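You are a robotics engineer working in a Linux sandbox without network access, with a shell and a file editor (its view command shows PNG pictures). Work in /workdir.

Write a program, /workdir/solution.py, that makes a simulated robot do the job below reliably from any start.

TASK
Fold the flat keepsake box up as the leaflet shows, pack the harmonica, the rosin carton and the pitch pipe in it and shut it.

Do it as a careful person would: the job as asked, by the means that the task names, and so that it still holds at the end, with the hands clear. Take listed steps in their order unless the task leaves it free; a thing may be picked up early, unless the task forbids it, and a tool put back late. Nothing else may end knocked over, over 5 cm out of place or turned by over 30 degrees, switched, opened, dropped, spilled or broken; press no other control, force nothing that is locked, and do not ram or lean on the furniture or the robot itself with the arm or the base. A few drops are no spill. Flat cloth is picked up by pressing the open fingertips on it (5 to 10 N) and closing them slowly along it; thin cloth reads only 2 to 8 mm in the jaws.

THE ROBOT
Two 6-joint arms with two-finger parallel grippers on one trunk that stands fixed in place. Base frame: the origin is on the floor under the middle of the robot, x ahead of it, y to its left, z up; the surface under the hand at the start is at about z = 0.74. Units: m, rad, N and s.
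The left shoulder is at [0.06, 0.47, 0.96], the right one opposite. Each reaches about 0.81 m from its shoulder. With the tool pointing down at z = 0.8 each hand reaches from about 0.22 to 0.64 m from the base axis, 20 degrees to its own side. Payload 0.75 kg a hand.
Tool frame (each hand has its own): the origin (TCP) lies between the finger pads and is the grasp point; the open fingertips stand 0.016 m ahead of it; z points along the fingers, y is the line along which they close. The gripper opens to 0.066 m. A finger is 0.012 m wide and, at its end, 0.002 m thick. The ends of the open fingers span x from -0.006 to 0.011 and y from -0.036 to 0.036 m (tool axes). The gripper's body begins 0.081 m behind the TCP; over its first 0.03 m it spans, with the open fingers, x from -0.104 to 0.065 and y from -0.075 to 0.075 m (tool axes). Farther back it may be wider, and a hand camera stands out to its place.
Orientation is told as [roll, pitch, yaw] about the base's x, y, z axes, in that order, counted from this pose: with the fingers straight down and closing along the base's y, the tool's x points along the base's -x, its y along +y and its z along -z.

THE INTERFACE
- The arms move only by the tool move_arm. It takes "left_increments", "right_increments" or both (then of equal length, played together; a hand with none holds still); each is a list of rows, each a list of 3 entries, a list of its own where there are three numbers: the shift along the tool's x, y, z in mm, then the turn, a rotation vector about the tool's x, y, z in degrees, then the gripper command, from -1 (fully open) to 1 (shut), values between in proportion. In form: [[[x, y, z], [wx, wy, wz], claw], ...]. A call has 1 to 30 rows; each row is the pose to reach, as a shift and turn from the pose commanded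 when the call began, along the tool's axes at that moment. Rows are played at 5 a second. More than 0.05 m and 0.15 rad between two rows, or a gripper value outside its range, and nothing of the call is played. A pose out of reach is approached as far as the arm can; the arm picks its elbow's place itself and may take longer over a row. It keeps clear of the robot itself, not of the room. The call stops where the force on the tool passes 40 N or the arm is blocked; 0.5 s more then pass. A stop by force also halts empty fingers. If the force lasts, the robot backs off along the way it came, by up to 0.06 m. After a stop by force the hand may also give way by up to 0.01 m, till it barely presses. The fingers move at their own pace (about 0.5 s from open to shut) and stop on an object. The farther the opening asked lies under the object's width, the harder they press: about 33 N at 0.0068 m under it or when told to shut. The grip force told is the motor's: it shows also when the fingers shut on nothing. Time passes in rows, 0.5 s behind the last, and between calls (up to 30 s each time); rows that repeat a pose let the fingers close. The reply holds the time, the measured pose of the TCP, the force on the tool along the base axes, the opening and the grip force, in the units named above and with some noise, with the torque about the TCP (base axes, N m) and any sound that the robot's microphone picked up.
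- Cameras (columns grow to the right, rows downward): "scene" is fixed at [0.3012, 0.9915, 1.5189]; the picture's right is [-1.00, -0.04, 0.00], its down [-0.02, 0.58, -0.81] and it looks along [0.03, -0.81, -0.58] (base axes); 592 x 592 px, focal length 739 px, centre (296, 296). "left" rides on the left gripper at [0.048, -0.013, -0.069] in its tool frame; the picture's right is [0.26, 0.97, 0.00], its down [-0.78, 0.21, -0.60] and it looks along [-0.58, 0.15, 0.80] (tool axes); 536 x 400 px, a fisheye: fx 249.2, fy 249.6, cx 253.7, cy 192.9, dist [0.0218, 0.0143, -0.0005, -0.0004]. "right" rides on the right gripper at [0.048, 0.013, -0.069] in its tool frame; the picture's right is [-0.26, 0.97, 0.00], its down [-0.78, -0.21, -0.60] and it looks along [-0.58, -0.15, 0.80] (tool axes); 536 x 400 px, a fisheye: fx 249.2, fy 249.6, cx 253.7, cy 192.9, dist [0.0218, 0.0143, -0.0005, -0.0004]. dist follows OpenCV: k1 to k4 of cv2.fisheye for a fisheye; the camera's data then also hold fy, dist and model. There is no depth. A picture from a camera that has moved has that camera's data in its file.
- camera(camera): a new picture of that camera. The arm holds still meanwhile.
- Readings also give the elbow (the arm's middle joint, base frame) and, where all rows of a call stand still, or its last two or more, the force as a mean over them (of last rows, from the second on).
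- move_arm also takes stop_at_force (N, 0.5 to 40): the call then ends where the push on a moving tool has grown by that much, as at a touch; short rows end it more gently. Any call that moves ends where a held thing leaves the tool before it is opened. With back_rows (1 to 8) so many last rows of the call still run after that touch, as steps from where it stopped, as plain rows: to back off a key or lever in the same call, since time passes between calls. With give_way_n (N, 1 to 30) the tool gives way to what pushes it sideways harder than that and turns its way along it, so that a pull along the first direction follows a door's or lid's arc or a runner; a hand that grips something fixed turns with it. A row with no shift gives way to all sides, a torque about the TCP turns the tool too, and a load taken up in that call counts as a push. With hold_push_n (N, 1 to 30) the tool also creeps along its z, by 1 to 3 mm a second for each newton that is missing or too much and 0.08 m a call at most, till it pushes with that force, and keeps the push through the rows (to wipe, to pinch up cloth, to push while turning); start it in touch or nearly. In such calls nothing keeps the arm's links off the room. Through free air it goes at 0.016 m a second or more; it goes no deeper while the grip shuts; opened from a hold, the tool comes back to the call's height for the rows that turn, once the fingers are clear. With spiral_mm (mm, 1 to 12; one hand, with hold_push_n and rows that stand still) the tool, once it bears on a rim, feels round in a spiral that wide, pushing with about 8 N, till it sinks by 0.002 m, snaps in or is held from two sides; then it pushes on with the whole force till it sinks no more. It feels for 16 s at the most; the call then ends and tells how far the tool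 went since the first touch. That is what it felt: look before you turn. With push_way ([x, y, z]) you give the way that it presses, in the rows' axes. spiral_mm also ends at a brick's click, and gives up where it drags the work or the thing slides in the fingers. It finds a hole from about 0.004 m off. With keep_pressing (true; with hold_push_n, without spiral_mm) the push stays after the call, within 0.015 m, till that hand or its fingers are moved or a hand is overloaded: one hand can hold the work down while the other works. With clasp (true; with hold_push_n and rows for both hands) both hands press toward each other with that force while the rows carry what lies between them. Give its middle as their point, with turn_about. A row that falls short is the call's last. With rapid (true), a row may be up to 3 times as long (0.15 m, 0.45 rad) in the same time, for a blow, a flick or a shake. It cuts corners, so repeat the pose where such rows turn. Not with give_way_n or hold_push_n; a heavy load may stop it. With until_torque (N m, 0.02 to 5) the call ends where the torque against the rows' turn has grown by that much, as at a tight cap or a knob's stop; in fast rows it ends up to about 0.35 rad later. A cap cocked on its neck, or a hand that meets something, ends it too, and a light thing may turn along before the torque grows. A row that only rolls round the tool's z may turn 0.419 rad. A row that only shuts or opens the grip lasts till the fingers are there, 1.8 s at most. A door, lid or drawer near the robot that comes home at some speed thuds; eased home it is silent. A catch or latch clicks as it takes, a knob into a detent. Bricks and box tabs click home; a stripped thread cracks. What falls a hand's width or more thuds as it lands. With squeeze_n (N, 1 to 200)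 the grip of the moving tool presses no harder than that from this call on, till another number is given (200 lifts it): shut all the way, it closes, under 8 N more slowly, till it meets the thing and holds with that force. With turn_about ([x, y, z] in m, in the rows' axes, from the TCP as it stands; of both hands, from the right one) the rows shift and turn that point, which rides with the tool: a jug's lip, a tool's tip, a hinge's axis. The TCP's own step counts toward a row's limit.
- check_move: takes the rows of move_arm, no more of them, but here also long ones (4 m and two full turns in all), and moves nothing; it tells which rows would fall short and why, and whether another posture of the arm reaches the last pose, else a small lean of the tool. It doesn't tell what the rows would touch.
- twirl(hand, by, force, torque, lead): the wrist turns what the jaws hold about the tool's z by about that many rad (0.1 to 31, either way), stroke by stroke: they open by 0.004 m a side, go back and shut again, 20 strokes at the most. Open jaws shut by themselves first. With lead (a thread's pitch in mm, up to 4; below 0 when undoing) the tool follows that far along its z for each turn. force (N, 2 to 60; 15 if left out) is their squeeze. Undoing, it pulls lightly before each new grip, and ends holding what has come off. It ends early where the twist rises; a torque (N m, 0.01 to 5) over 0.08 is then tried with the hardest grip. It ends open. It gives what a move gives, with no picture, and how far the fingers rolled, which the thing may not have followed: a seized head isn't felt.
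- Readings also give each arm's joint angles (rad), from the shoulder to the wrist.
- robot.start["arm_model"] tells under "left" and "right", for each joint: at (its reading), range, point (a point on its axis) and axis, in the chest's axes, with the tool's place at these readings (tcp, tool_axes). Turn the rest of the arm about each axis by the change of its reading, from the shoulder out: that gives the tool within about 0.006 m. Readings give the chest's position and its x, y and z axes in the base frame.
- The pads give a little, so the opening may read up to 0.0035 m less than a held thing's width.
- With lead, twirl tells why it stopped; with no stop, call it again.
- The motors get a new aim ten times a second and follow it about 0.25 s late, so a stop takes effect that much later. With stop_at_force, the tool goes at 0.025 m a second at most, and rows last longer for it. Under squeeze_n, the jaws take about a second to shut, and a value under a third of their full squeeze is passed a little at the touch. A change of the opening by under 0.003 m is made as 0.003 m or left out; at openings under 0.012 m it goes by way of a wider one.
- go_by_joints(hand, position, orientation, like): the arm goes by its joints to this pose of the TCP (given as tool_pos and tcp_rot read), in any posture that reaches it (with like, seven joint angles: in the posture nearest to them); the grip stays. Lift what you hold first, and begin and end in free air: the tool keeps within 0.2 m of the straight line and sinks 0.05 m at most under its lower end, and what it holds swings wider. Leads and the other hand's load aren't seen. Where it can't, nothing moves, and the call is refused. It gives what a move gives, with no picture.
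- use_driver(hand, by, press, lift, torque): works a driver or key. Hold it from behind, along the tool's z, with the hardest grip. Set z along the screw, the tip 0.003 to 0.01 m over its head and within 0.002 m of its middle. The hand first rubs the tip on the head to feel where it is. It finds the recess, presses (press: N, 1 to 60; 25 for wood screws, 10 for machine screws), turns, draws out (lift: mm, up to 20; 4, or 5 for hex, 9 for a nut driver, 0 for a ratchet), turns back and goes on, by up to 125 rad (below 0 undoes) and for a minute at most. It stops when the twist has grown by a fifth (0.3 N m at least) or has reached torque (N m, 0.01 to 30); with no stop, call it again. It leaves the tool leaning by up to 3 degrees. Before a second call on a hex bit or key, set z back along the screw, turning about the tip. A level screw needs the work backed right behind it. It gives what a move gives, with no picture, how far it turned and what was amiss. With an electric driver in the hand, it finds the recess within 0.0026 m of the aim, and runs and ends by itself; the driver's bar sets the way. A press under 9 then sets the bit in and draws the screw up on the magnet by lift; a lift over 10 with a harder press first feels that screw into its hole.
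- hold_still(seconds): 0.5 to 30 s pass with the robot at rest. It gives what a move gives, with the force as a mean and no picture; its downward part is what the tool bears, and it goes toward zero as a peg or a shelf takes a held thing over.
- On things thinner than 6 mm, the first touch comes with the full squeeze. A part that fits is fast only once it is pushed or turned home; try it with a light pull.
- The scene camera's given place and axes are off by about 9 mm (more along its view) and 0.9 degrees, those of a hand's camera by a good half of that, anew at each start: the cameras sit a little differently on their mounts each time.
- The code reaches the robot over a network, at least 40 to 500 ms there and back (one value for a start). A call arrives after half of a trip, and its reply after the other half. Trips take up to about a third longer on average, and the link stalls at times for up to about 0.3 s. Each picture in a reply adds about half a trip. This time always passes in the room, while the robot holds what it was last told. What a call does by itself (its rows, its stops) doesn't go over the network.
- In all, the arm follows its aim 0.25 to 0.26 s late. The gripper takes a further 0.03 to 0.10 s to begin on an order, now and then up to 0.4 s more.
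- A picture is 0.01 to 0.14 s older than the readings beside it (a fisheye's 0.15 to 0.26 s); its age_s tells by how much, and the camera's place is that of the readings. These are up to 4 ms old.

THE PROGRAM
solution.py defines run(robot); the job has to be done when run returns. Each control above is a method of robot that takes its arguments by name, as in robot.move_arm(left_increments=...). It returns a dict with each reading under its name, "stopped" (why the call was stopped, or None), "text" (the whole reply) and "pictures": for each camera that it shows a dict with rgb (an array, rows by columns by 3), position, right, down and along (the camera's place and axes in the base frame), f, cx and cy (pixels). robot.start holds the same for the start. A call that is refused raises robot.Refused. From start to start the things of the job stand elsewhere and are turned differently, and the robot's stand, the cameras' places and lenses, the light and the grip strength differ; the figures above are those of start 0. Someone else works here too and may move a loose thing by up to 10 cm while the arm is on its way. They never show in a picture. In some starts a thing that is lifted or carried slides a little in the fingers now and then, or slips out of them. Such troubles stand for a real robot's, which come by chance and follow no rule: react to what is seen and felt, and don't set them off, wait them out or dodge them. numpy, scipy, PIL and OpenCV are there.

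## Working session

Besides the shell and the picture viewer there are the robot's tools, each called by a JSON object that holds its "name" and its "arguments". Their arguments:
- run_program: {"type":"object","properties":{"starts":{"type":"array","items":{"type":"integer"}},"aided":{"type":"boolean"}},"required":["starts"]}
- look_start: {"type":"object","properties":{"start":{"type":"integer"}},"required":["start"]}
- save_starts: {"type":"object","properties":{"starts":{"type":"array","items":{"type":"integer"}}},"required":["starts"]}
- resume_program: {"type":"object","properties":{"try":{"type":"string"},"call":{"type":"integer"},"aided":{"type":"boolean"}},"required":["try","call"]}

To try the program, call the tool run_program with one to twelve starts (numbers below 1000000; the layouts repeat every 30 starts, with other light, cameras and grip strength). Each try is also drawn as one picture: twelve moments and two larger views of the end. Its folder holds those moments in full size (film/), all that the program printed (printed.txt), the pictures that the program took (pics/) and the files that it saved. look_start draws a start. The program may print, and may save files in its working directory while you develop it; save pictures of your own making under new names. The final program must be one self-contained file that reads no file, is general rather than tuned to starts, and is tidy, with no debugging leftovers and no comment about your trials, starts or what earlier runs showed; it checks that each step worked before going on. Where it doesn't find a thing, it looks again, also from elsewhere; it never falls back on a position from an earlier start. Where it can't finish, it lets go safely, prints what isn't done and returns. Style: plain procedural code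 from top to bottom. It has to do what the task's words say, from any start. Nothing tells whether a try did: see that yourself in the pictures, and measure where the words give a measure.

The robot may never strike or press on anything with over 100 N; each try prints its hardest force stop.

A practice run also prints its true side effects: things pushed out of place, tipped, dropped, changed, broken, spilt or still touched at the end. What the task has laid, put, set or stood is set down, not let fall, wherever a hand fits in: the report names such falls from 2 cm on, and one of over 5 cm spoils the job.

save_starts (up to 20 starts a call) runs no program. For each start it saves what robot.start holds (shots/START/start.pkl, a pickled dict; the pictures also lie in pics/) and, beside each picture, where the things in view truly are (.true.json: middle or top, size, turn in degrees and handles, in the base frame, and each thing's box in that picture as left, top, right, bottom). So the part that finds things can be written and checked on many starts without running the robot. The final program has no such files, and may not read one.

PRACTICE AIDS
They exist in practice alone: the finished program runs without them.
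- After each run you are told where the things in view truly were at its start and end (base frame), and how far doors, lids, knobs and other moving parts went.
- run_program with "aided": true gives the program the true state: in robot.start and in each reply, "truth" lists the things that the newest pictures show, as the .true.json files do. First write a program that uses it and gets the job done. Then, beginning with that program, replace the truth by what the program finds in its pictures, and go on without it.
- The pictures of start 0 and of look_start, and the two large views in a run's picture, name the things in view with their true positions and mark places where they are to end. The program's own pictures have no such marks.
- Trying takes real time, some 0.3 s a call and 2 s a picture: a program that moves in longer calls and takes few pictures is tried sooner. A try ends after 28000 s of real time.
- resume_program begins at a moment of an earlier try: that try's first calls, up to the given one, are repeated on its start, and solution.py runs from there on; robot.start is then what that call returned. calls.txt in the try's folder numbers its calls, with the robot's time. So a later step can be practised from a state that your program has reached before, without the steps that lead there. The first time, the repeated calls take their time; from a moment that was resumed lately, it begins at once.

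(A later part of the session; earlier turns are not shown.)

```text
truly, parts that move: flat keepsake box back wall turns from 90 (shut) to 0 (open) degrees: -0 at the start, -1.5 to 90.7 on the way, 90.7 at the end; flat keepsake box right side turns from 90 (shut) to 0 (open) degrees: 0 at the start, 0 to 161.7 on the way, 89.2 at the end; flat keepsake box left side turns from 90 (shut) to 0 (open) degrees: 0 at the start, 0 to 162 on the way, 89.2 at the end; flat keepsake box front wall turns from 90 (shut) to 0 (open) degrees: -0 at the start, -1.5 to 90.6 on the way, 89.4 at the end; flat keepsake box right back ear turns from 90 (shut) to 0 (open) degrees: 0 at the start, -78.9 to 172 on the way, 95.8 at the end; flat keepsake box right front ear turns from 90 (shut) to 0 (open) degrees: -0 at the start, -78.9 to 104.8 on the way, 89.6 at the end; flat keepsake box left back ear turns from 90 (shut) to 0 (open) degrees: 0 at the start, -78.9 to 172 on the way, 95.9 at the end; flat keepsake box wall top turns from 90 (shut) to 0 (open) degrees: -0 at the start, -0.1 to 90 on the way, 89 at the end
DONE back wall=91 lid=89 flap=91 far wing=88 near wing=88 [ 0.364 -0.049 14.   ]

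start 116: the program ran to its end; ended at 3021 s after 1433 calls; force stops 8, the hardest at 45 N; side effects: none; picture: runs/083_start116/film.png
truly, at the start (base frame, m): flat keepsake box middle [0.302, -0.053, 0.741], turned 170.0 degrees; harmonica middle [0.463, 0.223, 0.749], turned -74.0 degrees; flat keepsake box inside top [0.301, -0.055, 0.743], turned 170.0 degrees; rosin carton middle [0.312, 0.389, 0.749], turned -82.0 degrees; pitch pipe middle [0.37, 0.265, 0.748], turned 66.0 degrees; flat keepsake box left side middle [0.417, -0.073, 0.741], turned to 0.0 degrees (shut 90.0, open 0.0); flat keepsake box front wall middle [0.323, 0.068, 0.741], turned to -0.0 degrees (shut 90.0, open 0.0); flat keepsake box left front ear middle [0.438, 0.048, 0.741], turned to -0.0 degrees (shut 90.0, open 0.0); flat keepsake box wall top middle [0.328, 0.096, 0.741], turned to -0.0 degrees (shut 90.0, open 0.0); flat keepsake box back wall middle [0.28, -0.173, 0.741], turned to -0.0 degrees (shut 90.0, open 0.0); flat keepsake box left back ear middle [0.396, -0.193, 0.741], turned to 0.0 degrees (shut 90.0, open 0.0); flat keepsake box right side middle [0.186, -0.033, 0.741], turned to 0.0 degrees (shut 90.0, open 0.0); flat keepsake box inner wall middle [0.333, 0.124, 0.741], turned to 0.0 degrees (shut 90.0, open 0.0); flat keepsake box right front ear middle [0.207, 0.088, 0.741], turned to -0.0 degrees (shut 90.0, open 0.0); flat keepsake box right back ear middle [0.165, -0.153, 0.741], turned to 0.0 degrees (shut 90.0, open 0.0); box leaflet middle [0.647, 0.045, 0.873], turned -86.0 degrees
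truly, at the end (base frame, m): flat keepsake box middle [0.364, -0.033, 0.741], turned -165.0 degrees; flat keepsake box inside top [0.364, -0.035, 0.743], turned -165.0 degrees; flat keepsake box wall top middle [0.34, 0.057, 0.793], turned to 87.6 degrees (shut 90.0, open 0.0); flat keepsake box front wall middle [0.339, 0.061, 0.767], turned to 89.4 degrees (shut 90.0, open 0.0); flat keepsake box inner wall middle [0.341, 0.054, 0.768], turned to 91.6 degrees (shut 90.0, open 0.0); flat keepsake box lid flap middle [0.342, 0.051, 0.77], turned to 90.6 degrees (shut 90.0, open 0.0); flat keepsake box back wall middle [0.388, -0.126, 0.767], turned to 90.7 degrees (shut 90.0, open 0.0); flat keepsake box lid middle [0.365, -0.037, 0.792], turned to 89.7 degrees (shut 90.0, open 0.0); flat keepsake box left lid wing middle [0.449, -0.012, 0.772], turned to 87.8 degrees (shut 90.0, open 0.0); flat keepsake box left side middle [0.452, -0.01, 0.767], turned to 89.3 degrees (shut 90.0, open 0.0); flat keepsake box right lid wing middle [0.279, -0.056, 0.772], turned to 88.2 degrees (shut 90.0, open 0.0); flat keepsake box right side middle [0.276, -0.056, 0.767], turned to 91.0 degrees (shut 90.0, open 0.0)
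truly, parts that move: flat keepsake box left side turns from 90 (shut) to 0 (open) degrees: 0 at the start, 0 to 159.3 on the way, 89.3 at the end; flat keepsake box front wall turns from 90 (shut) to 0 (open) degrees: -0 at the start, -2.2 to 90.6 on the way, 89.4 at the end; flat keepsake box left front ear turns from 90 (shut) to 0 (open) degrees: -0 at the start, -73.1 to 104.5 on the way, 89.6 at the end; flat keepsake box wall top turns from 90 (shut) to 0 (open) degrees: -0 at the start, -0.1 to 88.7 on the way, 87.6 at the end; flat keepsake box back wall turns from 90 (shut) to 0 (open) degrees: -0 at the start, -1.6 to 90.7 on the way, 90.7 at the end; flat keepsake box left back ear turns from 90 (shut) to 0 (open) degrees: 0 at the start, -73.1 to 172 on the way, 100.6 at the end; flat keepsake box right side turns from 90 (shut) to 0 (open) degrees: 0 at the start, 0 to 156.4 on the way, 91 at the end; flat keepsake box inner wall turns from 90 (shut) to 0 (open) degrees: 0 at the start, 0 to 123.1 on the way, 91.6 at the end
DONE back wall=36 lid=9 flap=86 far wing=62 near wing=65 [ 0.363 -0.035 18.   ]
DONE back wall=91 lid=90 flap=91 far wing=88 near wing=88 [ 0.364 -0.033 15.   ]

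start 118: the program ran to its end; ended at 2641 s after 1498 calls; force stops 8, the hardest at 40 N; side effects: none; picture: runs/083_start118/film.png
truly, at the start (base frame, m): flat keepsake box middle [0.415, -0.15, 0.741], turned 168.0 degrees; harmonica middle [0.434, 0.286, 0.749], turned -112.0 degrees; flat keepsake box inside top [0.415, -0.151, 0.743], turned 168.0 degrees; rosin carton middle [0.428, 0.164, 0.749], turned -114.0 degrees; pitch pipe middle [0.29, 0.163, 0.748], turned 153.0 degrees; flat keepsake box inner wall middle [0.453, 0.026, 0.741], turned to 0.0 degrees (shut 90.0, open 0.0); flat keepsake box right front ear middle [0.326, -0.005, 0.741], turned to -0.0 degrees (shut 90.0, open 0.0); flat keepsake box wall top middle [0.447, -0.002, 0.741], turned to -0.0 degrees (shut 90.0, open 0.0); flat keepsake box right side middle [0.3, -0.125, 0.741], turned to 0.0 degrees (shut 90.0, open 0.0); flat keepsake box front wall middle [0.441, -0.03, 0.741], turned to -0.0 degrees (shut 90.0, open 0.0); flat keepsake box right back ear middle [0.275, -0.244, 0.741], turned to 0.0 degrees (shut 90.0, open 0.0); flat keepsake box left front ear middle [0.555, -0.054, 0.741], turned to -0.0 degrees (shut 90.0, open 0.0); flat keepsake box back wall middle [0.389, -0.269, 0.741], turned to -0.0 degrees (shut 90.0, open 0.0); flat keepsake box left side middle [0.53, -0.174, 0.741], turned to 0.0 degrees (shut 90.0, open 0.0); flat keepsake box right lid wing middle [0.259, -0.364, 0.741], turned to 0.0 degrees (shut 90.0, open 0.0); box leaflet middle [0.712, -0.053, 0.873], turned -78.0 degrees
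truly, at the end (base frame, m): flat keepsake box middle [0.368, -0.044, 0.741], turned -165.0 degrees; flat keepsake box inside top [0.368, -0.046, 0.743], turned -165.0 degrees; flat keepsake box wall top middle [0.344, 0.046, 0.793], turned to 88.5 degrees (shut 90.0, open 0.0); flat keepsake box front wall middle [0.343, 0.049, 0.767], turned to 89.4 degrees (shut 90.0, open 0.0); flat keepsake box lid flap middle [0.346, 0.039, 0.771], turned to 90.9 degrees (shut 90.0, open 0.0); flat keepsake box inner wall middle [0.345, 0.042, 0.768], turned to 90.7 degrees (shut 90.0, open 0.0); flat keepsake box right back ear middle [0.33, -0.149, 0.767], turned to 94.6 degrees (shut 90.0, open 0.0); flat keepsake box back wall middle [0.392, -0.138, 0.767], turned to 90.6 degrees (shut 90.0, open 0.0); flat keepsake box lid middle [0.369, -0.049, 0.792], turned to 89.4 degrees (shut 90.0, open 0.0); flat keepsake box left lid wing middle [0.453, -0.023, 0.772], turned to 87.8 degrees (shut 90.0, open 0.0); flat keepsake box right lid wing middle [0.283, -0.068, 0.772], turned to 87.8 degrees (shut 90.0, open 0.0); flat keepsake box left side middle [0.457, -0.021, 0.767], turned to 89.2 degrees (shut 90.0, open 0.0); flat keepsake box right side middle [0.279, -0.068, 0.767], turned to 89.2 degrees (shut 90.0, open 0.0)
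truly, parts that move: flat keepsake box inner wall turns from 90 (shut) to 0 (open) degrees: 0 at the start, 0 to 124.3 on the way, 90.7 at the end; flat keepsake box right front ear turns from 90 (shut) to 0 (open) degrees: -0 at the start, -56.2 to 104.1 on the way, 89.6 at the end; flat keepsake box wall top turns from 90 (shut) to 0 (open) degrees: -0 at the start, -0.1 to 89.9 on the way, 88.5 at the end; flat keepsake box right side turns from 90 (shut) to 0 (open) degrees: 0 at the start, 0 to 153.2 on the way, 89.2 at the end; flat keepsake box front wall turns from 90 (shut) to 0 (open) degrees: -0 at the start, -1.7 to 90.9 on the way, 89.4 at the end; flat keepsake box right back ear turns from 90 (shut) to 0 (open) degrees: 0 at the start, -56.1 to 172 on the way, 94.6 at the end; flat keepsake box left front ear turns from 90 (shut) to 0 (open) degrees: -0 at the start, -57.8 to 103.6 on the way, 89.6 at the end; flat keepsake box back wall turns from 90 (shut) to 0 (open) degrees: -0 at the start, -1.8 to 90.6 on the way, 90.6 at the end
DONE back wall=34 lid=8 flap=84 far wing=59 near wing=65 [ 0.372 -0.036 17.   ]
DONE back wall=91 lid=89 flap=91 far wing=88 near wing=88 [ 0.368 -0.044 15.   ]

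start 119: the program ran to its end; ended at 2722 s after 1417 calls; force stops 8, the hardest at 43 N; side effects: none; picture: runs/083_start119/film.png
truly, at the start (base frame, m): flat keepsake box middle [0.396, -0.224, 0.741], turned 149.0 degrees; harmonica middle [0.529, 0.192, 0.749], turned -8.0 degrees; flat keepsake box inside top [0.395, -0.226, 0.743], turned 149.0 degrees; rosin carton middle [0.288, 0.107, 0.749], turned 131.0 degrees; pitch pipe middle [0.398, 0.121, 0.748], turned -25.0 degrees; flat keepsake box right side middle [0.295, -0.165, 0.741], turned to 0.0 degrees (shut 90.0, open 0.0); flat keepsake box front wall middle [0.458, -0.119, 0.741], turned to -0.0 degrees (shut 90.0, open 0.0); flat keepsake box right front ear middle [0.357, -0.059, 0.741], turned to -0.0 degrees (shut 90.0, open 0.0); flat keepsake box wall top middle [0.473, -0.094, 0.741], turned to -0.0 degrees (shut 90.0, open 0.0); flat keepsake box back wall middle [0.333, -0.329, 0.741], turned to -0.0 degrees (shut 90.0, open 0.0); flat keepsake box inner wall middle [0.487, -0.07, 0.741], turned to 0.0 degrees (shut 90.0, open 0.0); flat keepsake box left side middle [0.496, -0.284, 0.741], turned to 0.0 degrees (shut 90.0, open 0.0); flat keepsake box right back ear middle [0.233, -0.269, 0.741], turned to 0.0 degrees (shut 90.0, open 0.0); flat keepsake box left front ear middle [0.559, -0.179, 0.741], turned to -0.0 degrees (shut 90.0, open 0.0); flat keepsake box left back ear middle [0.434, -0.389, 0.741], turned to 0.0 degrees (shut 90.0, open 0.0); flat keepsake box lid middle [0.274, -0.43, 0.741], turned to 0.0 degrees (shut 90.0, open 0.0)
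truly, at the end (base frame, m): flat keepsake box middle [0.364, -0.046, 0.741], turned -165.0 degrees; flat keepsake box inside top [0.364, -0.047, 0.743], turned -165.0 degrees; flat keepsake box wall top middle [0.34, 0.045, 0.793], turned to 89.3 degrees (shut 90.0, open 0.0); flat keepsake box front wall middle [0.339, 0.048, 0.767], turned to 89.4 degrees (shut 90.0, open 0.0); flat keepsake box inner wall middle [0.341, 0.041, 0.767], turned to 89.9 degrees (shut 90.0, open 0.0); flat keepsake box lid flap middle [0.341, 0.038, 0.77], turned to 90.5 degrees (shut 90.0, open 0.0); flat keepsake box right back ear middle [0.326, -0.149, 0.767], turned to 95.7 degrees (shut 90.0, open 0.0); flat keepsake box back wall middle [0.388, -0.139, 0.767], turned to 90.6 degrees (shut 90.0, open 0.0); flat keepsake box lid middle [0.365, -0.05, 0.792], turned to 89.9 degrees (shut 90.0, open 0.0); flat keepsake box right lid wing middle [0.279, -0.069, 0.772], turned to 87.9 degrees (shut 90.0, open 0.0); flat keepsake box left lid wing middle [0.449, -0.024, 0.772], turned to 87.9 degrees (shut 90.0, open 0.0); flat keepsake box right side middle [0.275, -0.069, 0.767], turned to 89.3 degrees (shut 90.0, open 0.0); flat keepsake box left side middle [0.452, -0.022, 0.767], turned to 89.3 degrees (shut 90.0, open 0.0)
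truly, parts that move: flat keepsake box right side turns from 90 (shut) to 0 (open) degrees: 0 at the start, 0 to 157.5 on the way, 89.3 at the end; flat keepsake box front wall turns from 90 (shut) to 0 (open) degrees: -0 at the start, -1.7 to 91.3 on the way, 89.4 at the end; flat keepsake box right front ear turns from 90 (shut) to 0 (open) degrees: -0 at the start, -69.5 to 104.7 on the way, 89.6 at the end; flat keepsake box wall top turns from 90 (shut) to 0 (open) degrees: -0 at the start, -0.1 to 90.2 on the way, 89.3 at the end; flat keepsake box back wall turns from 90 (shut) to 0 (open) degrees: -0 at the start, -1.3 to 90.7 on the way, 90.6 at the end; flat keepsake box inner wall turns from 90 (shut) to 0 (open) degrees: 0 at the start, 0 to 122.5 on the way, 89.9 at the end; flat keepsake box left side turns from 90 (shut) to 0 (open) degrees: 0 at the start, 0 to 161.2 on the way, 89.3 at the end; flat keepsake box right back ear turns from 90 (shut) to 0 (open) degrees: 0 at the start, -69.4 to 172 on the way, 95.7 at the end
DONE back wall=34 lid=9 flap=88 far wing=61 near wing=61 [ 0.364 -0.039 17.   ]
DONE back wall=91 lid=90 flap=90 far wing=88 near wing=88 [ 0.364 -0.046 15.   ]

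start 122: the program ran to its end; ended at 2053 s after 1182 calls; force stops 1, the hardest at 42 N; side effects: none; picture: runs/083_start122/film.png
truly, at the start (base frame, m): flat keepsake box middle [0.353, -0.144, 0.741], turned -167.0 degrees; harmonica middle [0.409, 0.21, 0.749], turned -96.0 degrees; flat keepsake box inside top [0.353, -0.146, 0.743], turned -167.0 degrees; rosin carton middle [0.307, 0.104, 0.749], turned -15.0 degrees; pitch pipe middle [0.295, 0.208, 0.748], turned -145.0 degrees; flat keepsake box front wall middle [0.326, -0.025, 0.741], turned to -0.0 degrees (shut 90.0, open 0.0); flat keepsake box wall top middle [0.319, 0.003, 0.741], turned to -0.0 degrees (shut 90.0, open 0.0); flat keepsake box inner wall middle [0.313, 0.031, 0.741], turned to 0.0 degrees (shut 90.0, open 0.0); flat keepsake box right side middle [0.239, -0.17, 0.741], turned to 0.0 degrees (shut 90.0, open 0.0); flat keepsake box right front ear middle [0.212, -0.051, 0.741], turned to -0.0 degrees (shut 90.0, open 0.0); flat keepsake box left side middle [0.467, -0.118, 0.741], turned to 0.0 degrees (shut 90.0, open 0.0); flat keepsake box left front ear middle [0.44, 0.001, 0.741], turned to -0.0 degrees (shut 90.0, open 0.0); flat keepsake box back wall middle [0.38, -0.263, 0.741], turned to -0.0 degrees (shut 90.0, open 0.0); flat keepsake box right back ear middle [0.266, -0.289, 0.741], turned to 0.0 degrees (shut 90.0, open 0.0); flat keepsake box left back ear middle [0.494, -0.237, 0.741], turned to 0.0 degrees (shut 90.0, open 0.0); flat keepsake box lid middle [0.406, -0.378, 0.741], turned to 0.0 degrees (shut 90.0, open 0.0)
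truly, at the end (base frame, m): flat keepsake box middle [0.352, -0.044, 0.741], turned -166.0 degrees; flat keepsake box inside top [0.352, -0.046, 0.743], turned -166.0 degrees; flat keepsake box wall top middle [0.33, 0.046, 0.793], turned to 88.4 degrees (shut 90.0, open 0.0); flat keepsake box front wall middle [0.329, 0.05, 0.767], turned to 89.4 degrees (shut 90.0, open 0.0); flat keepsake box lid flap middle [0.331, 0.04, 0.771], turned to 90.9 degrees (shut 90.0, open 0.0); flat keepsake box inner wall middle [0.33, 0.043, 0.768], turned to 90.8 degrees (shut 90.0, open 0.0); flat keepsake box right back ear middle [0.311, -0.148, 0.767], turned to 94.6 degrees (shut 90.0, open 0.0); flat keepsake box back wall middle [0.374, -0.138, 0.767], turned to 90.6 degrees (shut 90.0, open 0.0); flat keepsake box lid middle [0.353, -0.049, 0.793], turned to 89.4 degrees (shut 90.0, open 0.0); flat keepsake box left lid wing middle [0.437, -0.025, 0.772], turned to 87.8 degrees (shut 90.0, open 0.0); flat keepsake box left side middle [0.441, -0.023, 0.767], turned to 89.2 degrees (shut 90.0, open 0.0); flat keepsake box right lid wing middle [0.266, -0.066, 0.772], turned to 87.8 degrees (shut 90.0, open 0.0); flat keepsake box right side middle [0.262, -0.066, 0.767], turned to 89.2 degrees (shut 90.0, open 0.0)
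truly, parts that move: flat keepsake box front wall turns from 90 (shut) to 0 (open) degrees: -0 at the start, -2.2 to 90.7 on the way, 89.4 at the end; flat keepsake box wall top turns from 90 (shut) to 0 (open) degrees: -0 at the start, -0.1 to 89.6 on the way, 88.4 at the end; flat keepsake box inner wall turns from 90 (shut) to 0 (open) degrees: 0 at the start, 0 to 124.9 on the way, 90.8 at the end; flat keepsake box right side turns from 90 (shut) to 0 (open) degrees: 0 at the start, 0 to 153.4 on the way, 89.2 at the end; flat keepsake box right front ear turns from 90 (shut) to 0 (open) degrees: -0 at the start, -52.2 to 105.3 on the way, 89.6 at the end; flat keepsake box left side turns from 90 (shut) to 0 (open) degrees: 0 at the start, 0 to 161.5 on the way, 89.2 at the end; flat keepsake box left front ear turns from 90 (shut) to 0 (open) degrees: -0 at the start, -78.9 to 104.2 on the way, 89.6 at the end; flat keepsake box back wall turns from 90 (shut) to 0 (open) degrees: -0 at the start, -0.8 to 90.6 on the way, 90.6 at the end
DONE back wall=91 lid=89 flap=91 far wing=88 near wing=88 [ 0.352 -0.044 14.   ]

start 126: the program ran to its end; ended at 2753 s after 1311 calls; force stops 2, the hardest at 40 N; side effects: none; picture: runs/083_start126/film.png
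truly, at the start (base frame, m): flat keepsake box middle [0.453, -0.253, 0.741], turned 169.0 degrees; harmonica middle [0.565, 0.125, 0.749], turned -166.0 degrees; flat keepsake box inside top [0.452, -0.254, 0.743], turned 169.0 degrees; rosin carton middle [0.31, 0.124, 0.749], turned 160.0 degrees; pitch pipe middle [0.54, 0.013, 0.748], turned -60.0 degrees; flat keepsake box back wall middle [0.43, -0.373, 0.741], turned to -0.0 degrees (shut 90.0, open 0.0); flat keepsake box left side middle [0.568, -0.274, 0.741], turned to 0.0 degrees (shut 90.0, open 0.0); flat keepsake box left back ear middle [0.545, -0.394, 0.741], turned to 0.0 degrees (shut 90.0, open 0.0); flat keepsake box right side middle [0.337, -0.231, 0.741], turned to 0.0 degrees (shut 90.0, open 0.0); flat keepsake box right back ear middle [0.315, -0.351, 0.741], turned to 0.0 degrees (shut 90.0, open 0.0); flat keepsake box front wall middle [0.475, -0.132, 0.741], turned to -0.0 degrees (shut 90.0, open 0.0); flat keepsake box lid middle [0.408, -0.488, 0.741], turned to 0.0 degrees (shut 90.0, open 0.0); flat keepsake box left front ear middle [0.59, -0.154, 0.741], turned to -0.0 degrees (shut 90.0, open 0.0); flat keepsake box wall top middle [0.48, -0.104, 0.741], turned to -0.0 degrees (shut 90.0, open 0.0); flat keepsake box left lid wing middle [0.513, -0.511, 0.741], turned to 0.0 degrees (shut 90.0, open 0.0); flat keepsake box right front ear middle [0.36, -0.111, 0.741], turned to -0.0 degrees (shut 90.0, open 0.0)
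truly, at the end (base frame, m): flat keepsake box middle [0.368, -0.043, 0.741], turned -165.0 degrees; flat keepsake box inside top [0.368, -0.045, 0.743], turned -165.0 degrees; pitch pipe middle [0.55, -0.08, 0.748], turned -58.0 degrees; flat keepsake box wall top middle [0.344, 0.047, 0.792], turned to 91.9 degrees (shut 90.0, open 0.0); flat keepsake box front wall middle [0.343, 0.051, 0.767], turned to 89.4 degrees (shut 90.0, open 0.0); flat keepsake box inner wall middle [0.345, 0.044, 0.767], turned to 87.3 degrees (shut 90.0, open 0.0); flat keepsake box lid flap middle [0.346, 0.041, 0.767], turned to 89.6 degrees (shut 90.0, open 0.0); flat keepsake box right back ear middle [0.329, -0.146, 0.767], turned to 97.5 degrees (shut 90.0, open 0.0); flat keepsake box back wall middle [0.392, -0.136, 0.767], turned to 90.7 degrees (shut 90.0, open 0.0); flat keepsake box lid middle [0.369, -0.047, 0.79], turned to 90.7 degrees (shut 90.0, open 0.0); flat keepsake box right lid wing middle [0.283, -0.067, 0.77], turned to 87.9 degrees (shut 90.0, open 0.0); flat keepsake box left lid wing middle [0.453, -0.022, 0.77], turned to 87.9 degrees (shut 90.0, open 0.0); flat keepsake box right side middle [0.279, -0.066, 0.767], turned to 89.5 degrees (shut 90.0, open 0.0); flat keepsake box left side middle [0.457, -0.02, 0.767], turned to 89.7 degrees (shut 90.0, open 0.0)
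truly, parts that move: flat keepsake box back wall turns from 90 (shut) to 0 (open) degrees: -0 at the start, -1.6 to 90.7 on the way, 90.7 at the end; flat keepsake box left side turns from 90 (shut) to 0 (open) degrees: 0 at the start, 0 to 162.1 on the way, 89.7 at the end; flat keepsake box left back ear turns from 90 (shut) to 0 (open) degrees: 0 at the start, -78.9 to 172 on the way, 96.1 at the end; flat keepsake box right side turns from 90 (shut) to 0 (open) degrees: 0 at the start, 0 to 154.3 on the way, 89.5 at the end; flat keepsake box right back ear turns from 90 (shut) to 0 (open) degrees: 0 at the start, -60.1 to 172 on the way, 97.5 at the end; flat keepsake box front wall turns from 90 (shut) to 0 (open) degrees: -0 at the start, -2.7 to 90.7 on the way, 89.4 at the end; flat keepsake box lid turns from 90 (shut) to 0 (open) degrees: 0 at the start, -2.4 to 90.7 on the way, 90.7 at the end; flat keepsake box left front ear turns from 90 (shut) to 0 (open) degrees: -0 at the start, -78.9 to 103.8 on the way, 89.6 at the end
Trouble in packing the three things: the left hand cannot reach the pitch pipe.
Trouble in packing the three things: the left hand cannot reach the pitch pipe.
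Trouble in packing the three things: the left hand cannot reach the pitch pipe.
GAVE UP pack
Trouble in shutting the lid: the left hand cannot reach the pitch pipe.
DONE back wall=91 lid=91 flap=90 far wing=88 near wing=88 [ 0.368 -0.043 15.   ]

start 129: the program ran to its end; ended at 2076 s after 1106 calls; force stops 2, the hardest at 40 N; side effects: none; picture: runs/083_start129/film.png
truly, at the start (base frame, m): flat keepsake box middle [0.266, -0.166, 0.741], turned -176.0 degrees; harmonica middle [0.488, 0.268, 0.749], turned -59.0 degrees; flat keepsake box inside top [0.266, -0.167, 0.743], turned -176.0 degrees; rosin carton middle [0.448, 0.147, 0.749], turned 127.0 degrees; pitch pipe middle [0.295, 0.222, 0.748], turned 163.0 degrees; flat keepsake box left side middle [0.383, -0.157, 0.741], turned to 0.0 degrees (shut 90.0, open 0.0); flat keepsake box left front ear middle [0.374, -0.035, 0.741], turned to -0.0 degrees (shut 90.0, open 0.0); flat keepsake box front wall middle [0.257, -0.044, 0.741], turned to -0.0 degrees (shut 90.0, open 0.0); flat keepsake box wall top middle [0.255, -0.015, 0.741], turned to -0.0 degrees (shut 90.0, open 0.0); flat keepsake box inner wall middle [0.253, 0.013, 0.741], turned to 0.0 degrees (shut 90.0, open 0.0); box leaflet middle [0.609, -0.116, 0.873], turned -89.0 degrees; flat keepsake box left back ear middle [0.391, -0.279, 0.741], turned to 0.0 degrees (shut 90.0, open 0.0); flat keepsake box back wall middle [0.274, -0.288, 0.741], turned to -0.0 degrees (shut 90.0, open 0.0); flat keepsake box right side middle [0.149, -0.174, 0.741], turned to 0.0 degrees (shut 90.0, open 0.0); flat keepsake box right back ear middle [0.158, -0.295, 0.741], turned to 0.0 degrees (shut 90.0, open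 0.0); flat keepsake box left lid wing middle [0.39, -0.4, 0.741], turned to 0.0 degrees (shut 90.0, open 0.0)
truly, at the end (base frame, m): flat keepsake box middle [0.361, -0.038, 0.741], turned -167.0 degrees; flat keepsake box inside top [0.362, -0.04, 0.743], turned -167.0 degrees; flat keepsake box wall top middle [0.34, 0.053, 0.793], turned to 89.8 degrees (shut 90.0, open 0.0); flat keepsake box front wall middle [0.34, 0.056, 0.767], turned to 89.4 degrees (shut 90.0, open 0.0); flat keepsake box inner wall middle [0.341, 0.049, 0.767], turned to 89.4 degrees (shut 90.0, open 0.0); flat keepsake box lid flap middle [0.342, 0.046, 0.77], turned to 90.5 degrees (shut 90.0, open 0.0); flat keepsake box right back ear middle [0.32, -0.14, 0.767], turned to 96.3 degrees (shut 90.0, open 0.0); flat keepsake box back wall middle [0.383, -0.132, 0.767], turned to 90.7 degrees (shut 90.0, open 0.0); flat keepsake box lid middle [0.362, -0.042, 0.792], turned to 89.9 degrees (shut 90.0, open 0.0); flat keepsake box left lid wing middle [0.447, -0.019, 0.772], turned to 87.9 degrees (shut 90.0, open 0.0); flat keepsake box left side middle [0.451, -0.017, 0.767], turned to 89.3 degrees (shut 90.0, open 0.0); flat keepsake box right lid wing middle [0.276, -0.059, 0.772], turned to 87.9 degrees (shut 90.0, open 0.0); flat keepsake box right side middle [0.272, -0.059, 0.767], turned to 89.3 degrees (shut 90.0, open 0.0)
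truly, parts that move: flat keepsake box left side turns from 90 (shut) to 0 (open) degrees: 0 at the start, 0 to 161.3 on the way, 89.3 at the end; flat keepsake box left front ear turns from 90 (shut) to 0 (open) degrees: -0 at the start, -78.9 to 103.4 on the way, 89.6 at the end; flat keepsake box front wall turns from 90 (shut) to 0 (open) degrees: -0 at the start, -1.6 to 90.6 on the way, 89.4 at the end; flat keepsake box wall top turns from 90 (shut) to 0 (open) degrees: -0 at the start, -0.1 to 90.8 on the way, 89.8 at the end; flat keepsake box inner wall turns from 90 (shut) to 0 (open) degrees: 0 at the start, 0 to 123.5 on the way, 89.4 at the end; flat keepsake box left back ear turns from 90 (shut) to 0 (open) degrees: 0 at the start, -78.9 to 172 on the way, 95.5 at the end; flat keepsake box back wall turns from 90 (shut) to 0 (open) degrees: -0 at the start, -1.3 to 90.7 on the way, 90.7 at the end; flat keepsake box right side turns from 90 (shut) to 0 (open) degrees: 0 at the start, 0 to 154.8 on the way, 89.3 at the end
DONE back wall=91 lid=90 flap=90 far wing=88 near wing=88 [ 0.361 -0.038 13.   ]

start 131: the program ran to its end; ended at 2927 s after 1623 calls; force stops 7, the hardest at 43 N; side effects: none; picture: runs/083_start131/film.png
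truly, at the start (base frame, m): flat keepsake box middle [0.413, -0.086, 0.741], turned -170.0 degrees; harmonica middle [0.641, 0.084, 0.749], turned 33.0 degrees; flat keepsake box inside top [0.414, -0.088, 0.743], turned -170.0 degrees; rosin carton middle [0.408, 0.164, 0.749], turned -145.0 degrees; pitch pipe middle [0.508, 0.301, 0.748], turned 160.0 degrees; flat keepsake box inner wall middle [0.383, 0.09, 0.741], turned to 0.0 degrees (shut 90.0, open 0.0); flat keepsake box right side middle [0.298, -0.107, 0.741], turned to 0.0 degrees (shut 90.0, open 0.0); flat keepsake box wall top middle [0.387, 0.062, 0.741], turned to -0.0 degrees (shut 90.0, open 0.0); flat keepsake box right back ear middle [0.319, -0.226, 0.741], turned to 0.0 degrees (shut 90.0, open 0.0); flat keepsake box left front ear middle [0.508, 0.054, 0.741], turned to -0.0 degrees (shut 90.0, open 0.0); flat keepsake box back wall middle [0.434, -0.207, 0.741], turned to -0.0 degrees (shut 90.0, open 0.0); flat keepsake box front wall middle [0.392, 0.034, 0.741], turned to -0.0 degrees (shut 90.0, open 0.0); flat keepsake box right front ear middle [0.277, 0.014, 0.741], turned to -0.0 degrees (shut 90.0, open 0.0); flat keepsake box left side middle [0.529, -0.066, 0.741], turned to 0.0 degrees (shut 90.0, open 0.0); flat keepsake box right lid wing middle [0.349, -0.344, 0.741], turned to 0.0 degrees (shut 90.0, open 0.0); flat keepsake box left back ear middle [0.549, -0.186, 0.741], turned to 0.0 degrees (shut 90.0, open 0.0)
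truly, at the end (base frame, m): flat keepsake box middle [0.369, -0.041, 0.741], turned -165.0 degrees; flat keepsake box inside top [0.37, -0.043, 0.743], turned -165.0 degrees; flat keepsake box wall top middle [0.345, 0.049, 0.793], turned to 89.4 degrees (shut 90.0, open 0.0); flat keepsake box front wall middle [0.344, 0.052, 0.767], turned to 89.4 degrees (shut 90.0, open 0.0); flat keepsake box inner wall middle [0.346, 0.045, 0.767], turned to 89.8 degrees (shut 90.0, open 0.0); flat keepsake box lid flap middle [0.347, 0.042, 0.771], turned to 90.8 degrees (shut 90.0, open 0.0); flat keepsake box right back ear middle [0.332, -0.145, 0.767], turned to 96.0 degrees (shut 90.0, open 0.0); flat keepsake box back wall middle [0.395, -0.134, 0.767], turned to 90.6 degrees (shut 90.0, open 0.0); flat keepsake box lid middle [0.371, -0.046, 0.792], turned to 89.5 degrees (shut 90.0, open 0.0); flat keepsake box left lid wing middle [0.454, -0.019, 0.772], turned to 87.8 degrees (shut 90.0, open 0.0); flat keepsake box left side middle [0.458, -0.017, 0.767], turned to 89.2 degrees (shut 90.0, open 0.0); flat keepsake box right lid wing middle [0.285, -0.065, 0.772], turned to 87.8 degrees (shut 90.0, open 0.0); flat keepsake box right side middle [0.281, -0.065, 0.767], turned to 89.2 degrees (shut 90.0, open 0.0)
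truly, parts that move: flat keepsake box inner wall turns from 90 (shut) to 0 (open) degrees: 0 at the start, 0 to 122.3 on the way, 89.8 at the end; flat keepsake box right side turns from 90 (shut) to 0 (open) degrees: 0 at the start, 0 to 155.9 on the way, 89.2 at the end; flat keepsake box wall top turns from 90 (shut) to 0 (open) degrees: -0 at the start, -0.1 to 90.6 on the way, 89.4 at the end; flat keepsake box right back ear turns from 90 (shut) to 0 (open) degrees: 0 at the start, -61.9 to 172 on the way, 96 at the end; flat keepsake box left front ear turns from 90 (shut) to 0 (open) degrees: -0 at the start, -78.9 to 104.3 on the way, 89.6 at the end; flat keepsake box back wall turns from 90 (shut) to 0 (open) degrees: -0 at the start, -1.3 to 90.7 on the way, 90.6 at the end; flat keepsake box front wall turns from 90 (shut) to 0 (open) degrees: -0 at the start, -1.9 to 90.6 on the way, 89.4 at the end; flat keepsake box right front ear turns from 90 (shut) to 0 (open) degrees: -0 at the start, -61.9 to 104 on the way, 89.6 at the end
DONE back wall=33 lid=8 flap=85 far wing=61 near wing=61 [ 0.366 -0.035 17.   ]
DONE back wall=91 lid=90 flap=91 far wing=88 near wing=88 [ 0.369 -0.041 15.   ]

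start 136: the program ran to its end; ended at 3210 s after 1459 calls; force stops 2, the hardest at 44 N; side effects: none; picture: runs/083_start136/film.png
truly, at the start (base frame, m): flat keepsake box middle [0.344, -0.028, 0.741], turned -164.0 degrees; harmonica middle [0.583, 0.277, 0.749], turned -21.0 degrees; flat keepsake box inside top [0.345, -0.029, 0.743], turned -164.0 degrees; rosin carton middle [0.47, 0.33, 0.749], turned 22.0 degrees; pitch pipe middle [0.325, 0.27, 0.748], turned -123.0 degrees; flat keepsake box right side middle [0.231, -0.059, 0.741], turned to 0.0 degrees (shut 90.0, open 0.0); flat keepsake box front wall middle [0.311, 0.09, 0.741], turned to -0.0 degrees (shut 90.0, open 0.0); flat keepsake box right front ear middle [0.198, 0.059, 0.741], turned to -0.0 degrees (shut 90.0, open 0.0); flat keepsake box wall top middle [0.303, 0.118, 0.741], turned to -0.0 degrees (shut 90.0, open 0.0); flat keepsake box inner wall middle [0.295, 0.145, 0.741], turned to 0.0 degrees (shut 90.0, open 0.0); flat keepsake box back wall middle [0.377, -0.145, 0.741], turned to -0.0 degrees (shut 90.0, open 0.0); flat keepsake box right back ear middle [0.264, -0.177, 0.741], turned to 0.0 degrees (shut 90.0, open 0.0); flat keepsake box left side middle [0.457, 0.004, 0.741], turned to 0.0 degrees (shut 90.0, open 0.0); flat keepsake box left front ear middle [0.424, 0.122, 0.741], turned to -0.0 degrees (shut 90.0, open 0.0); flat keepsake box left back ear middle [0.49, -0.113, 0.741], turned to 0.0 degrees (shut 90.0, open 0.0); flat keepsake box lid middle [0.409, -0.258, 0.741], turned to 0.0 degrees (shut 90.0, open 0.0)
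truly, at the end (base frame, m): flat keepsake box middle [0.396, -0.045, 0.741], turned -168.0 degrees; flat keepsake box right lid wing middle [0.31, -0.063, 0.791], turned to 87.9 degrees (shut 90.0, open 0.0); flat keepsake box lid middle [0.397, -0.053, 0.81], turned to 79.8 degrees (shut 90.0, open 0.0); flat keepsake box right side middle [0.306, -0.063, 0.767], turned to 89.8 degrees (shut 90.0, open 0.0); flat keepsake box lid flap middle [0.379, 0.038, 0.807], turned to 94.2 degrees (shut 90.0, open 0.0); flat keepsake box wall top middle [0.377, 0.047, 0.792], turned to 92.1 degrees (shut 90.0, open 0.0); flat keepsake box back wall middle [0.415, -0.14, 0.767], turned to 88.9 degrees (shut 90.0, open 0.0); flat keepsake box inner wall middle [0.378, 0.043, 0.767], turned to 87.1 degrees (shut 90.0, open 0.0); flat keepsake box front wall middle [0.376, 0.05, 0.767], turned to 89.4 degrees (shut 90.0, open 0.0); flat keepsake box left lid wing middle [0.482, -0.028, 0.791], turned to 87.7 degrees (shut 90.0, open 0.0); flat keepsake box left side middle [0.486, -0.026, 0.767], turned to 89.4 degrees (shut 90.0, open 0.0); box leaflet middle [0.673, -0.156, 0.873], turned -90.0 degrees
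truly, parts that move: flat keepsake box right side turns from 90 (shut) to 0 (open) degrees: 0 at the start, 0 to 153.1 on the way, 89.8 at the end; flat keepsake box front wall turns from 90 (shut) to 0 (open) degrees: -0 at the start, -1.4 to 90.8 on the way, 89.4 at the end; flat keepsake box right front ear turns from 90 (shut) to 0 (open) degrees: -0 at the start, -54.9 to 103.5 on the way, 89.6 at the end; flat keepsake box wall top turns from 90 (shut) to 0 (open) degrees: -0 at the start, -0.1 to 93.9 on the way, 92.1 at the end; flat keepsake box inner wall turns from 90 (shut) to 0 (open) degrees: 0 at the start, 0 to 123.9 on the way, 87.1 at the end; flat keepsake box back wall turns from 90 (shut) to 0 (open) degrees: -0 at the start, -1.3 to 90.7 on the way, 88.9 at the end; flat keepsake box right back ear turns from 90 (shut) to 0 (open) degrees: 0 at the start, -54.8 to 172 on the way, 90.2 at the end; flat keepsake box left side turns from 90 (shut) to 0 (open) degrees: 0 at the start, 0 to 154.4 on the way, 89.4 at the end
DONE back wall=36 lid=9 flap=86 far wing=62 near wing=58 [ 0.364 -0.04  17.   ]
Trouble in shutting the lid: the rosin carton was not found.
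Trouble in shutting the lid: the lid does not stay shut.
FAILED shut TooLong()

start 139: the program ran to its end; ended at 2367 s after 1325 calls; force stops 5, the hardest at 48 N; side effects: none; picture: runs/083_start139/film.png
truly, at the start (base frame, m): flat keepsake box middle [0.386, -0.026, 0.741], turned 179.0 degrees; harmonica middle [0.341, 0.387, 0.749], turned -59.0 degrees; flat keepsake box inside top [0.386, -0.027, 0.743], turned 179.0 degrees; rosin carton middle [0.276, 0.246, 0.749], turned -162.0 degrees; pitch pipe middle [0.443, 0.278, 0.748], turned 76.0 degrees; flat keepsake box right side middle [0.269, -0.023, 0.741], turned to 0.0 degrees (shut 90.0, open 0.0); flat keepsake box front wall middle [0.389, 0.097, 0.741], turned to -0.0 degrees (shut 90.0, open 0.0); flat keepsake box back wall middle [0.383, -0.148, 0.741], turned to -0.0 degrees (shut 90.0, open 0.0); flat keepsake box right front ear middle [0.272, 0.1, 0.741], turned to -0.0 degrees (shut 90.0, open 0.0); flat keepsake box right back ear middle [0.266, -0.144, 0.741], turned to 0.0 degrees (shut 90.0, open 0.0); flat keepsake box wall top middle [0.39, 0.125, 0.741], turned to -0.0 degrees (shut 90.0, open 0.0); flat keepsake box left side middle [0.503, -0.029, 0.741], turned to 0.0 degrees (shut 90.0, open 0.0); flat keepsake box inner wall middle [0.39, 0.154, 0.741], turned to 0.0 degrees (shut 90.0, open 0.0); flat keepsake box left front ear middle [0.506, 0.094, 0.741], turned to -0.0 degrees (shut 90.0, open 0.0); flat keepsake box left back ear middle [0.5, -0.15, 0.741], turned to 0.0 degrees (shut 90.0, open 0.0); flat keepsake box lid middle [0.38, -0.265, 0.741], turned to 0.0 degrees (shut 90.0, open 0.0)
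truly, at the end (base frame, m): flat keepsake box middle [0.363, -0.046, 0.741], turned -165.0 degrees; flat keepsake box inside top [0.364, -0.048, 0.743], turned -165.0 degrees; flat keepsake box wall top middle [0.339, 0.044, 0.793], turned to 89.4 degrees (shut 90.0, open 0.0); flat keepsake box front wall middle [0.338, 0.047, 0.767], turned to 89.4 degrees (shut 90.0, open 0.0); flat keepsake box inner wall middle [0.34, 0.04, 0.767], turned to 89.8 degrees (shut 90.0, open 0.0); flat keepsake box lid flap middle [0.341, 0.037, 0.769], turned to 90.2 degrees (shut 90.0, open 0.0); flat keepsake box right back ear middle [0.326, -0.15, 0.767], turned to 94.9 degrees (shut 90.0, open 0.0); flat keepsake box back wall middle [0.388, -0.139, 0.767], turned to 90.6 degrees (shut 90.0, open 0.0); flat keepsake box lid middle [0.364, -0.051, 0.791], turned to 90.1 degrees (shut 90.0, open 0.0); flat keepsake box right lid wing middle [0.279, -0.07, 0.771], turned to 87.9 degrees (shut 90.0, open 0.0); flat keepsake box left lid wing middle [0.448, -0.025, 0.771], turned to 87.9 degrees (shut 90.0, open 0.0); flat keepsake box left side middle [0.452, -0.023, 0.767], turned to 89.3 degrees (shut 90.0, open 0.0); flat keepsake box right side middle [0.275, -0.07, 0.767], turned to 89.3 degrees (shut 90.0, open 0.0)
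truly, parts that move: flat keepsake box right side turns from 90 (shut) to 0 (open) degrees: 0 at the start, 0 to 159.1 on the way, 89.3 at the end; flat keepsake box front wall turns from 90 (shut) to 0 (open) degrees: -0 at the start, -1.7 to 90.6 on the way, 89.4 at the end; flat keepsake box back wall turns from 90 (shut) to 0 (open) degrees: -0 at the start, -1.6 to 90.6 on the way, 90.6 at the end; flat keepsake box right front ear turns from 90 (shut) to 0 (open) degrees: -0 at the start, -72.4 to 104.5 on the way, 89.6 at the end; flat keepsake box right back ear turns from 90 (shut) to 0 (open) degrees: 0 at the start, -72.4 to 172 on the way, 94.9 at the end; flat keepsake box wall top turns from 90 (shut) to 0 (open) degrees: -0 at the start, -0.1 to 90.6 on the way, 89.4 at the end; flat keepsake box left side turns from 90 (shut) to 0 (open) degrees: 0 at the start, 0 to 159.9 on the way, 89.3 at the end; flat keepsake box inner wall turns from 90 (shut) to 0 (open) degrees: 0 at the start, 0 to 124 on the way, 89.8 at the end
DONE back wall=35 lid=9 flap=85 far wing=60 near wing=66 [ 0.36  -0.039 17.   ]
DONE back wall=91 lid=90 flap=90 far wing=88 near wing=88 [ 0.363 -0.046 15.   ]
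```

```bash
cd /workdir; ls; ls dev; wc -l src/*; ls runs | tail -20
```

```text
__pycache__
dev
pics
runs
shots
solution.py
src
start0
v
avg.npy
calib.py
calres.pkl
chain.py
dry.py
dry2.py
e1.py
e10.py
e11.py
e12.py
e13.py
e14.py
e15.py
e16.py
e17.py
e18.py
e19.py
e2.py
e20.py
e21.py
e3.py
e4.py
e5.py
e6.py
e7.py
e8.py
e9.py
ed.py
edge.py
fake.py
final.py
finger.py
kin.py
layouts.py
lib0.py
lib1.py
lib2.py
mk.sh
mont.py
moved.py
odd.py
off.py
outline.py
plot.py
prim.py
rect.py
scan.py
show.sh
slips.py
src_bak1
src_bak10
src_bak2
src_bak3
src_bak4
src_bak5
src_bak6
src_bak7
src_bak8
src_bak9
tail.py
v1.py
v10.py
v11.py
v12.py
v13.py
v14.py
v15.py
v2.py
v3.py
v4.py
v5.py
v6.py
v7.py
v8.py
v9.py
x1.py
x2.py
x3.py
x4.py
x5.py
x6.py
x7.py
x8.py
x9.py
  408 src/1core.py
  311 src/2see.py
  160 src/3cal.py
  127 src/4look.py
  111 src/5move.py
  329 src/6fold.py
  153 src/7pack.py
  191 src/8shut.py
   58 src/9run.py
 1848 total
082_start107
082_start112
082_start90
082_start95
082_start96
082_start97
082_start98
082_start99
083_start111
083_start113
083_start114
083_start116
083_start118
083_start119
083_start122
083_start126
083_start129
083_start131
083_start136
083_start139
```

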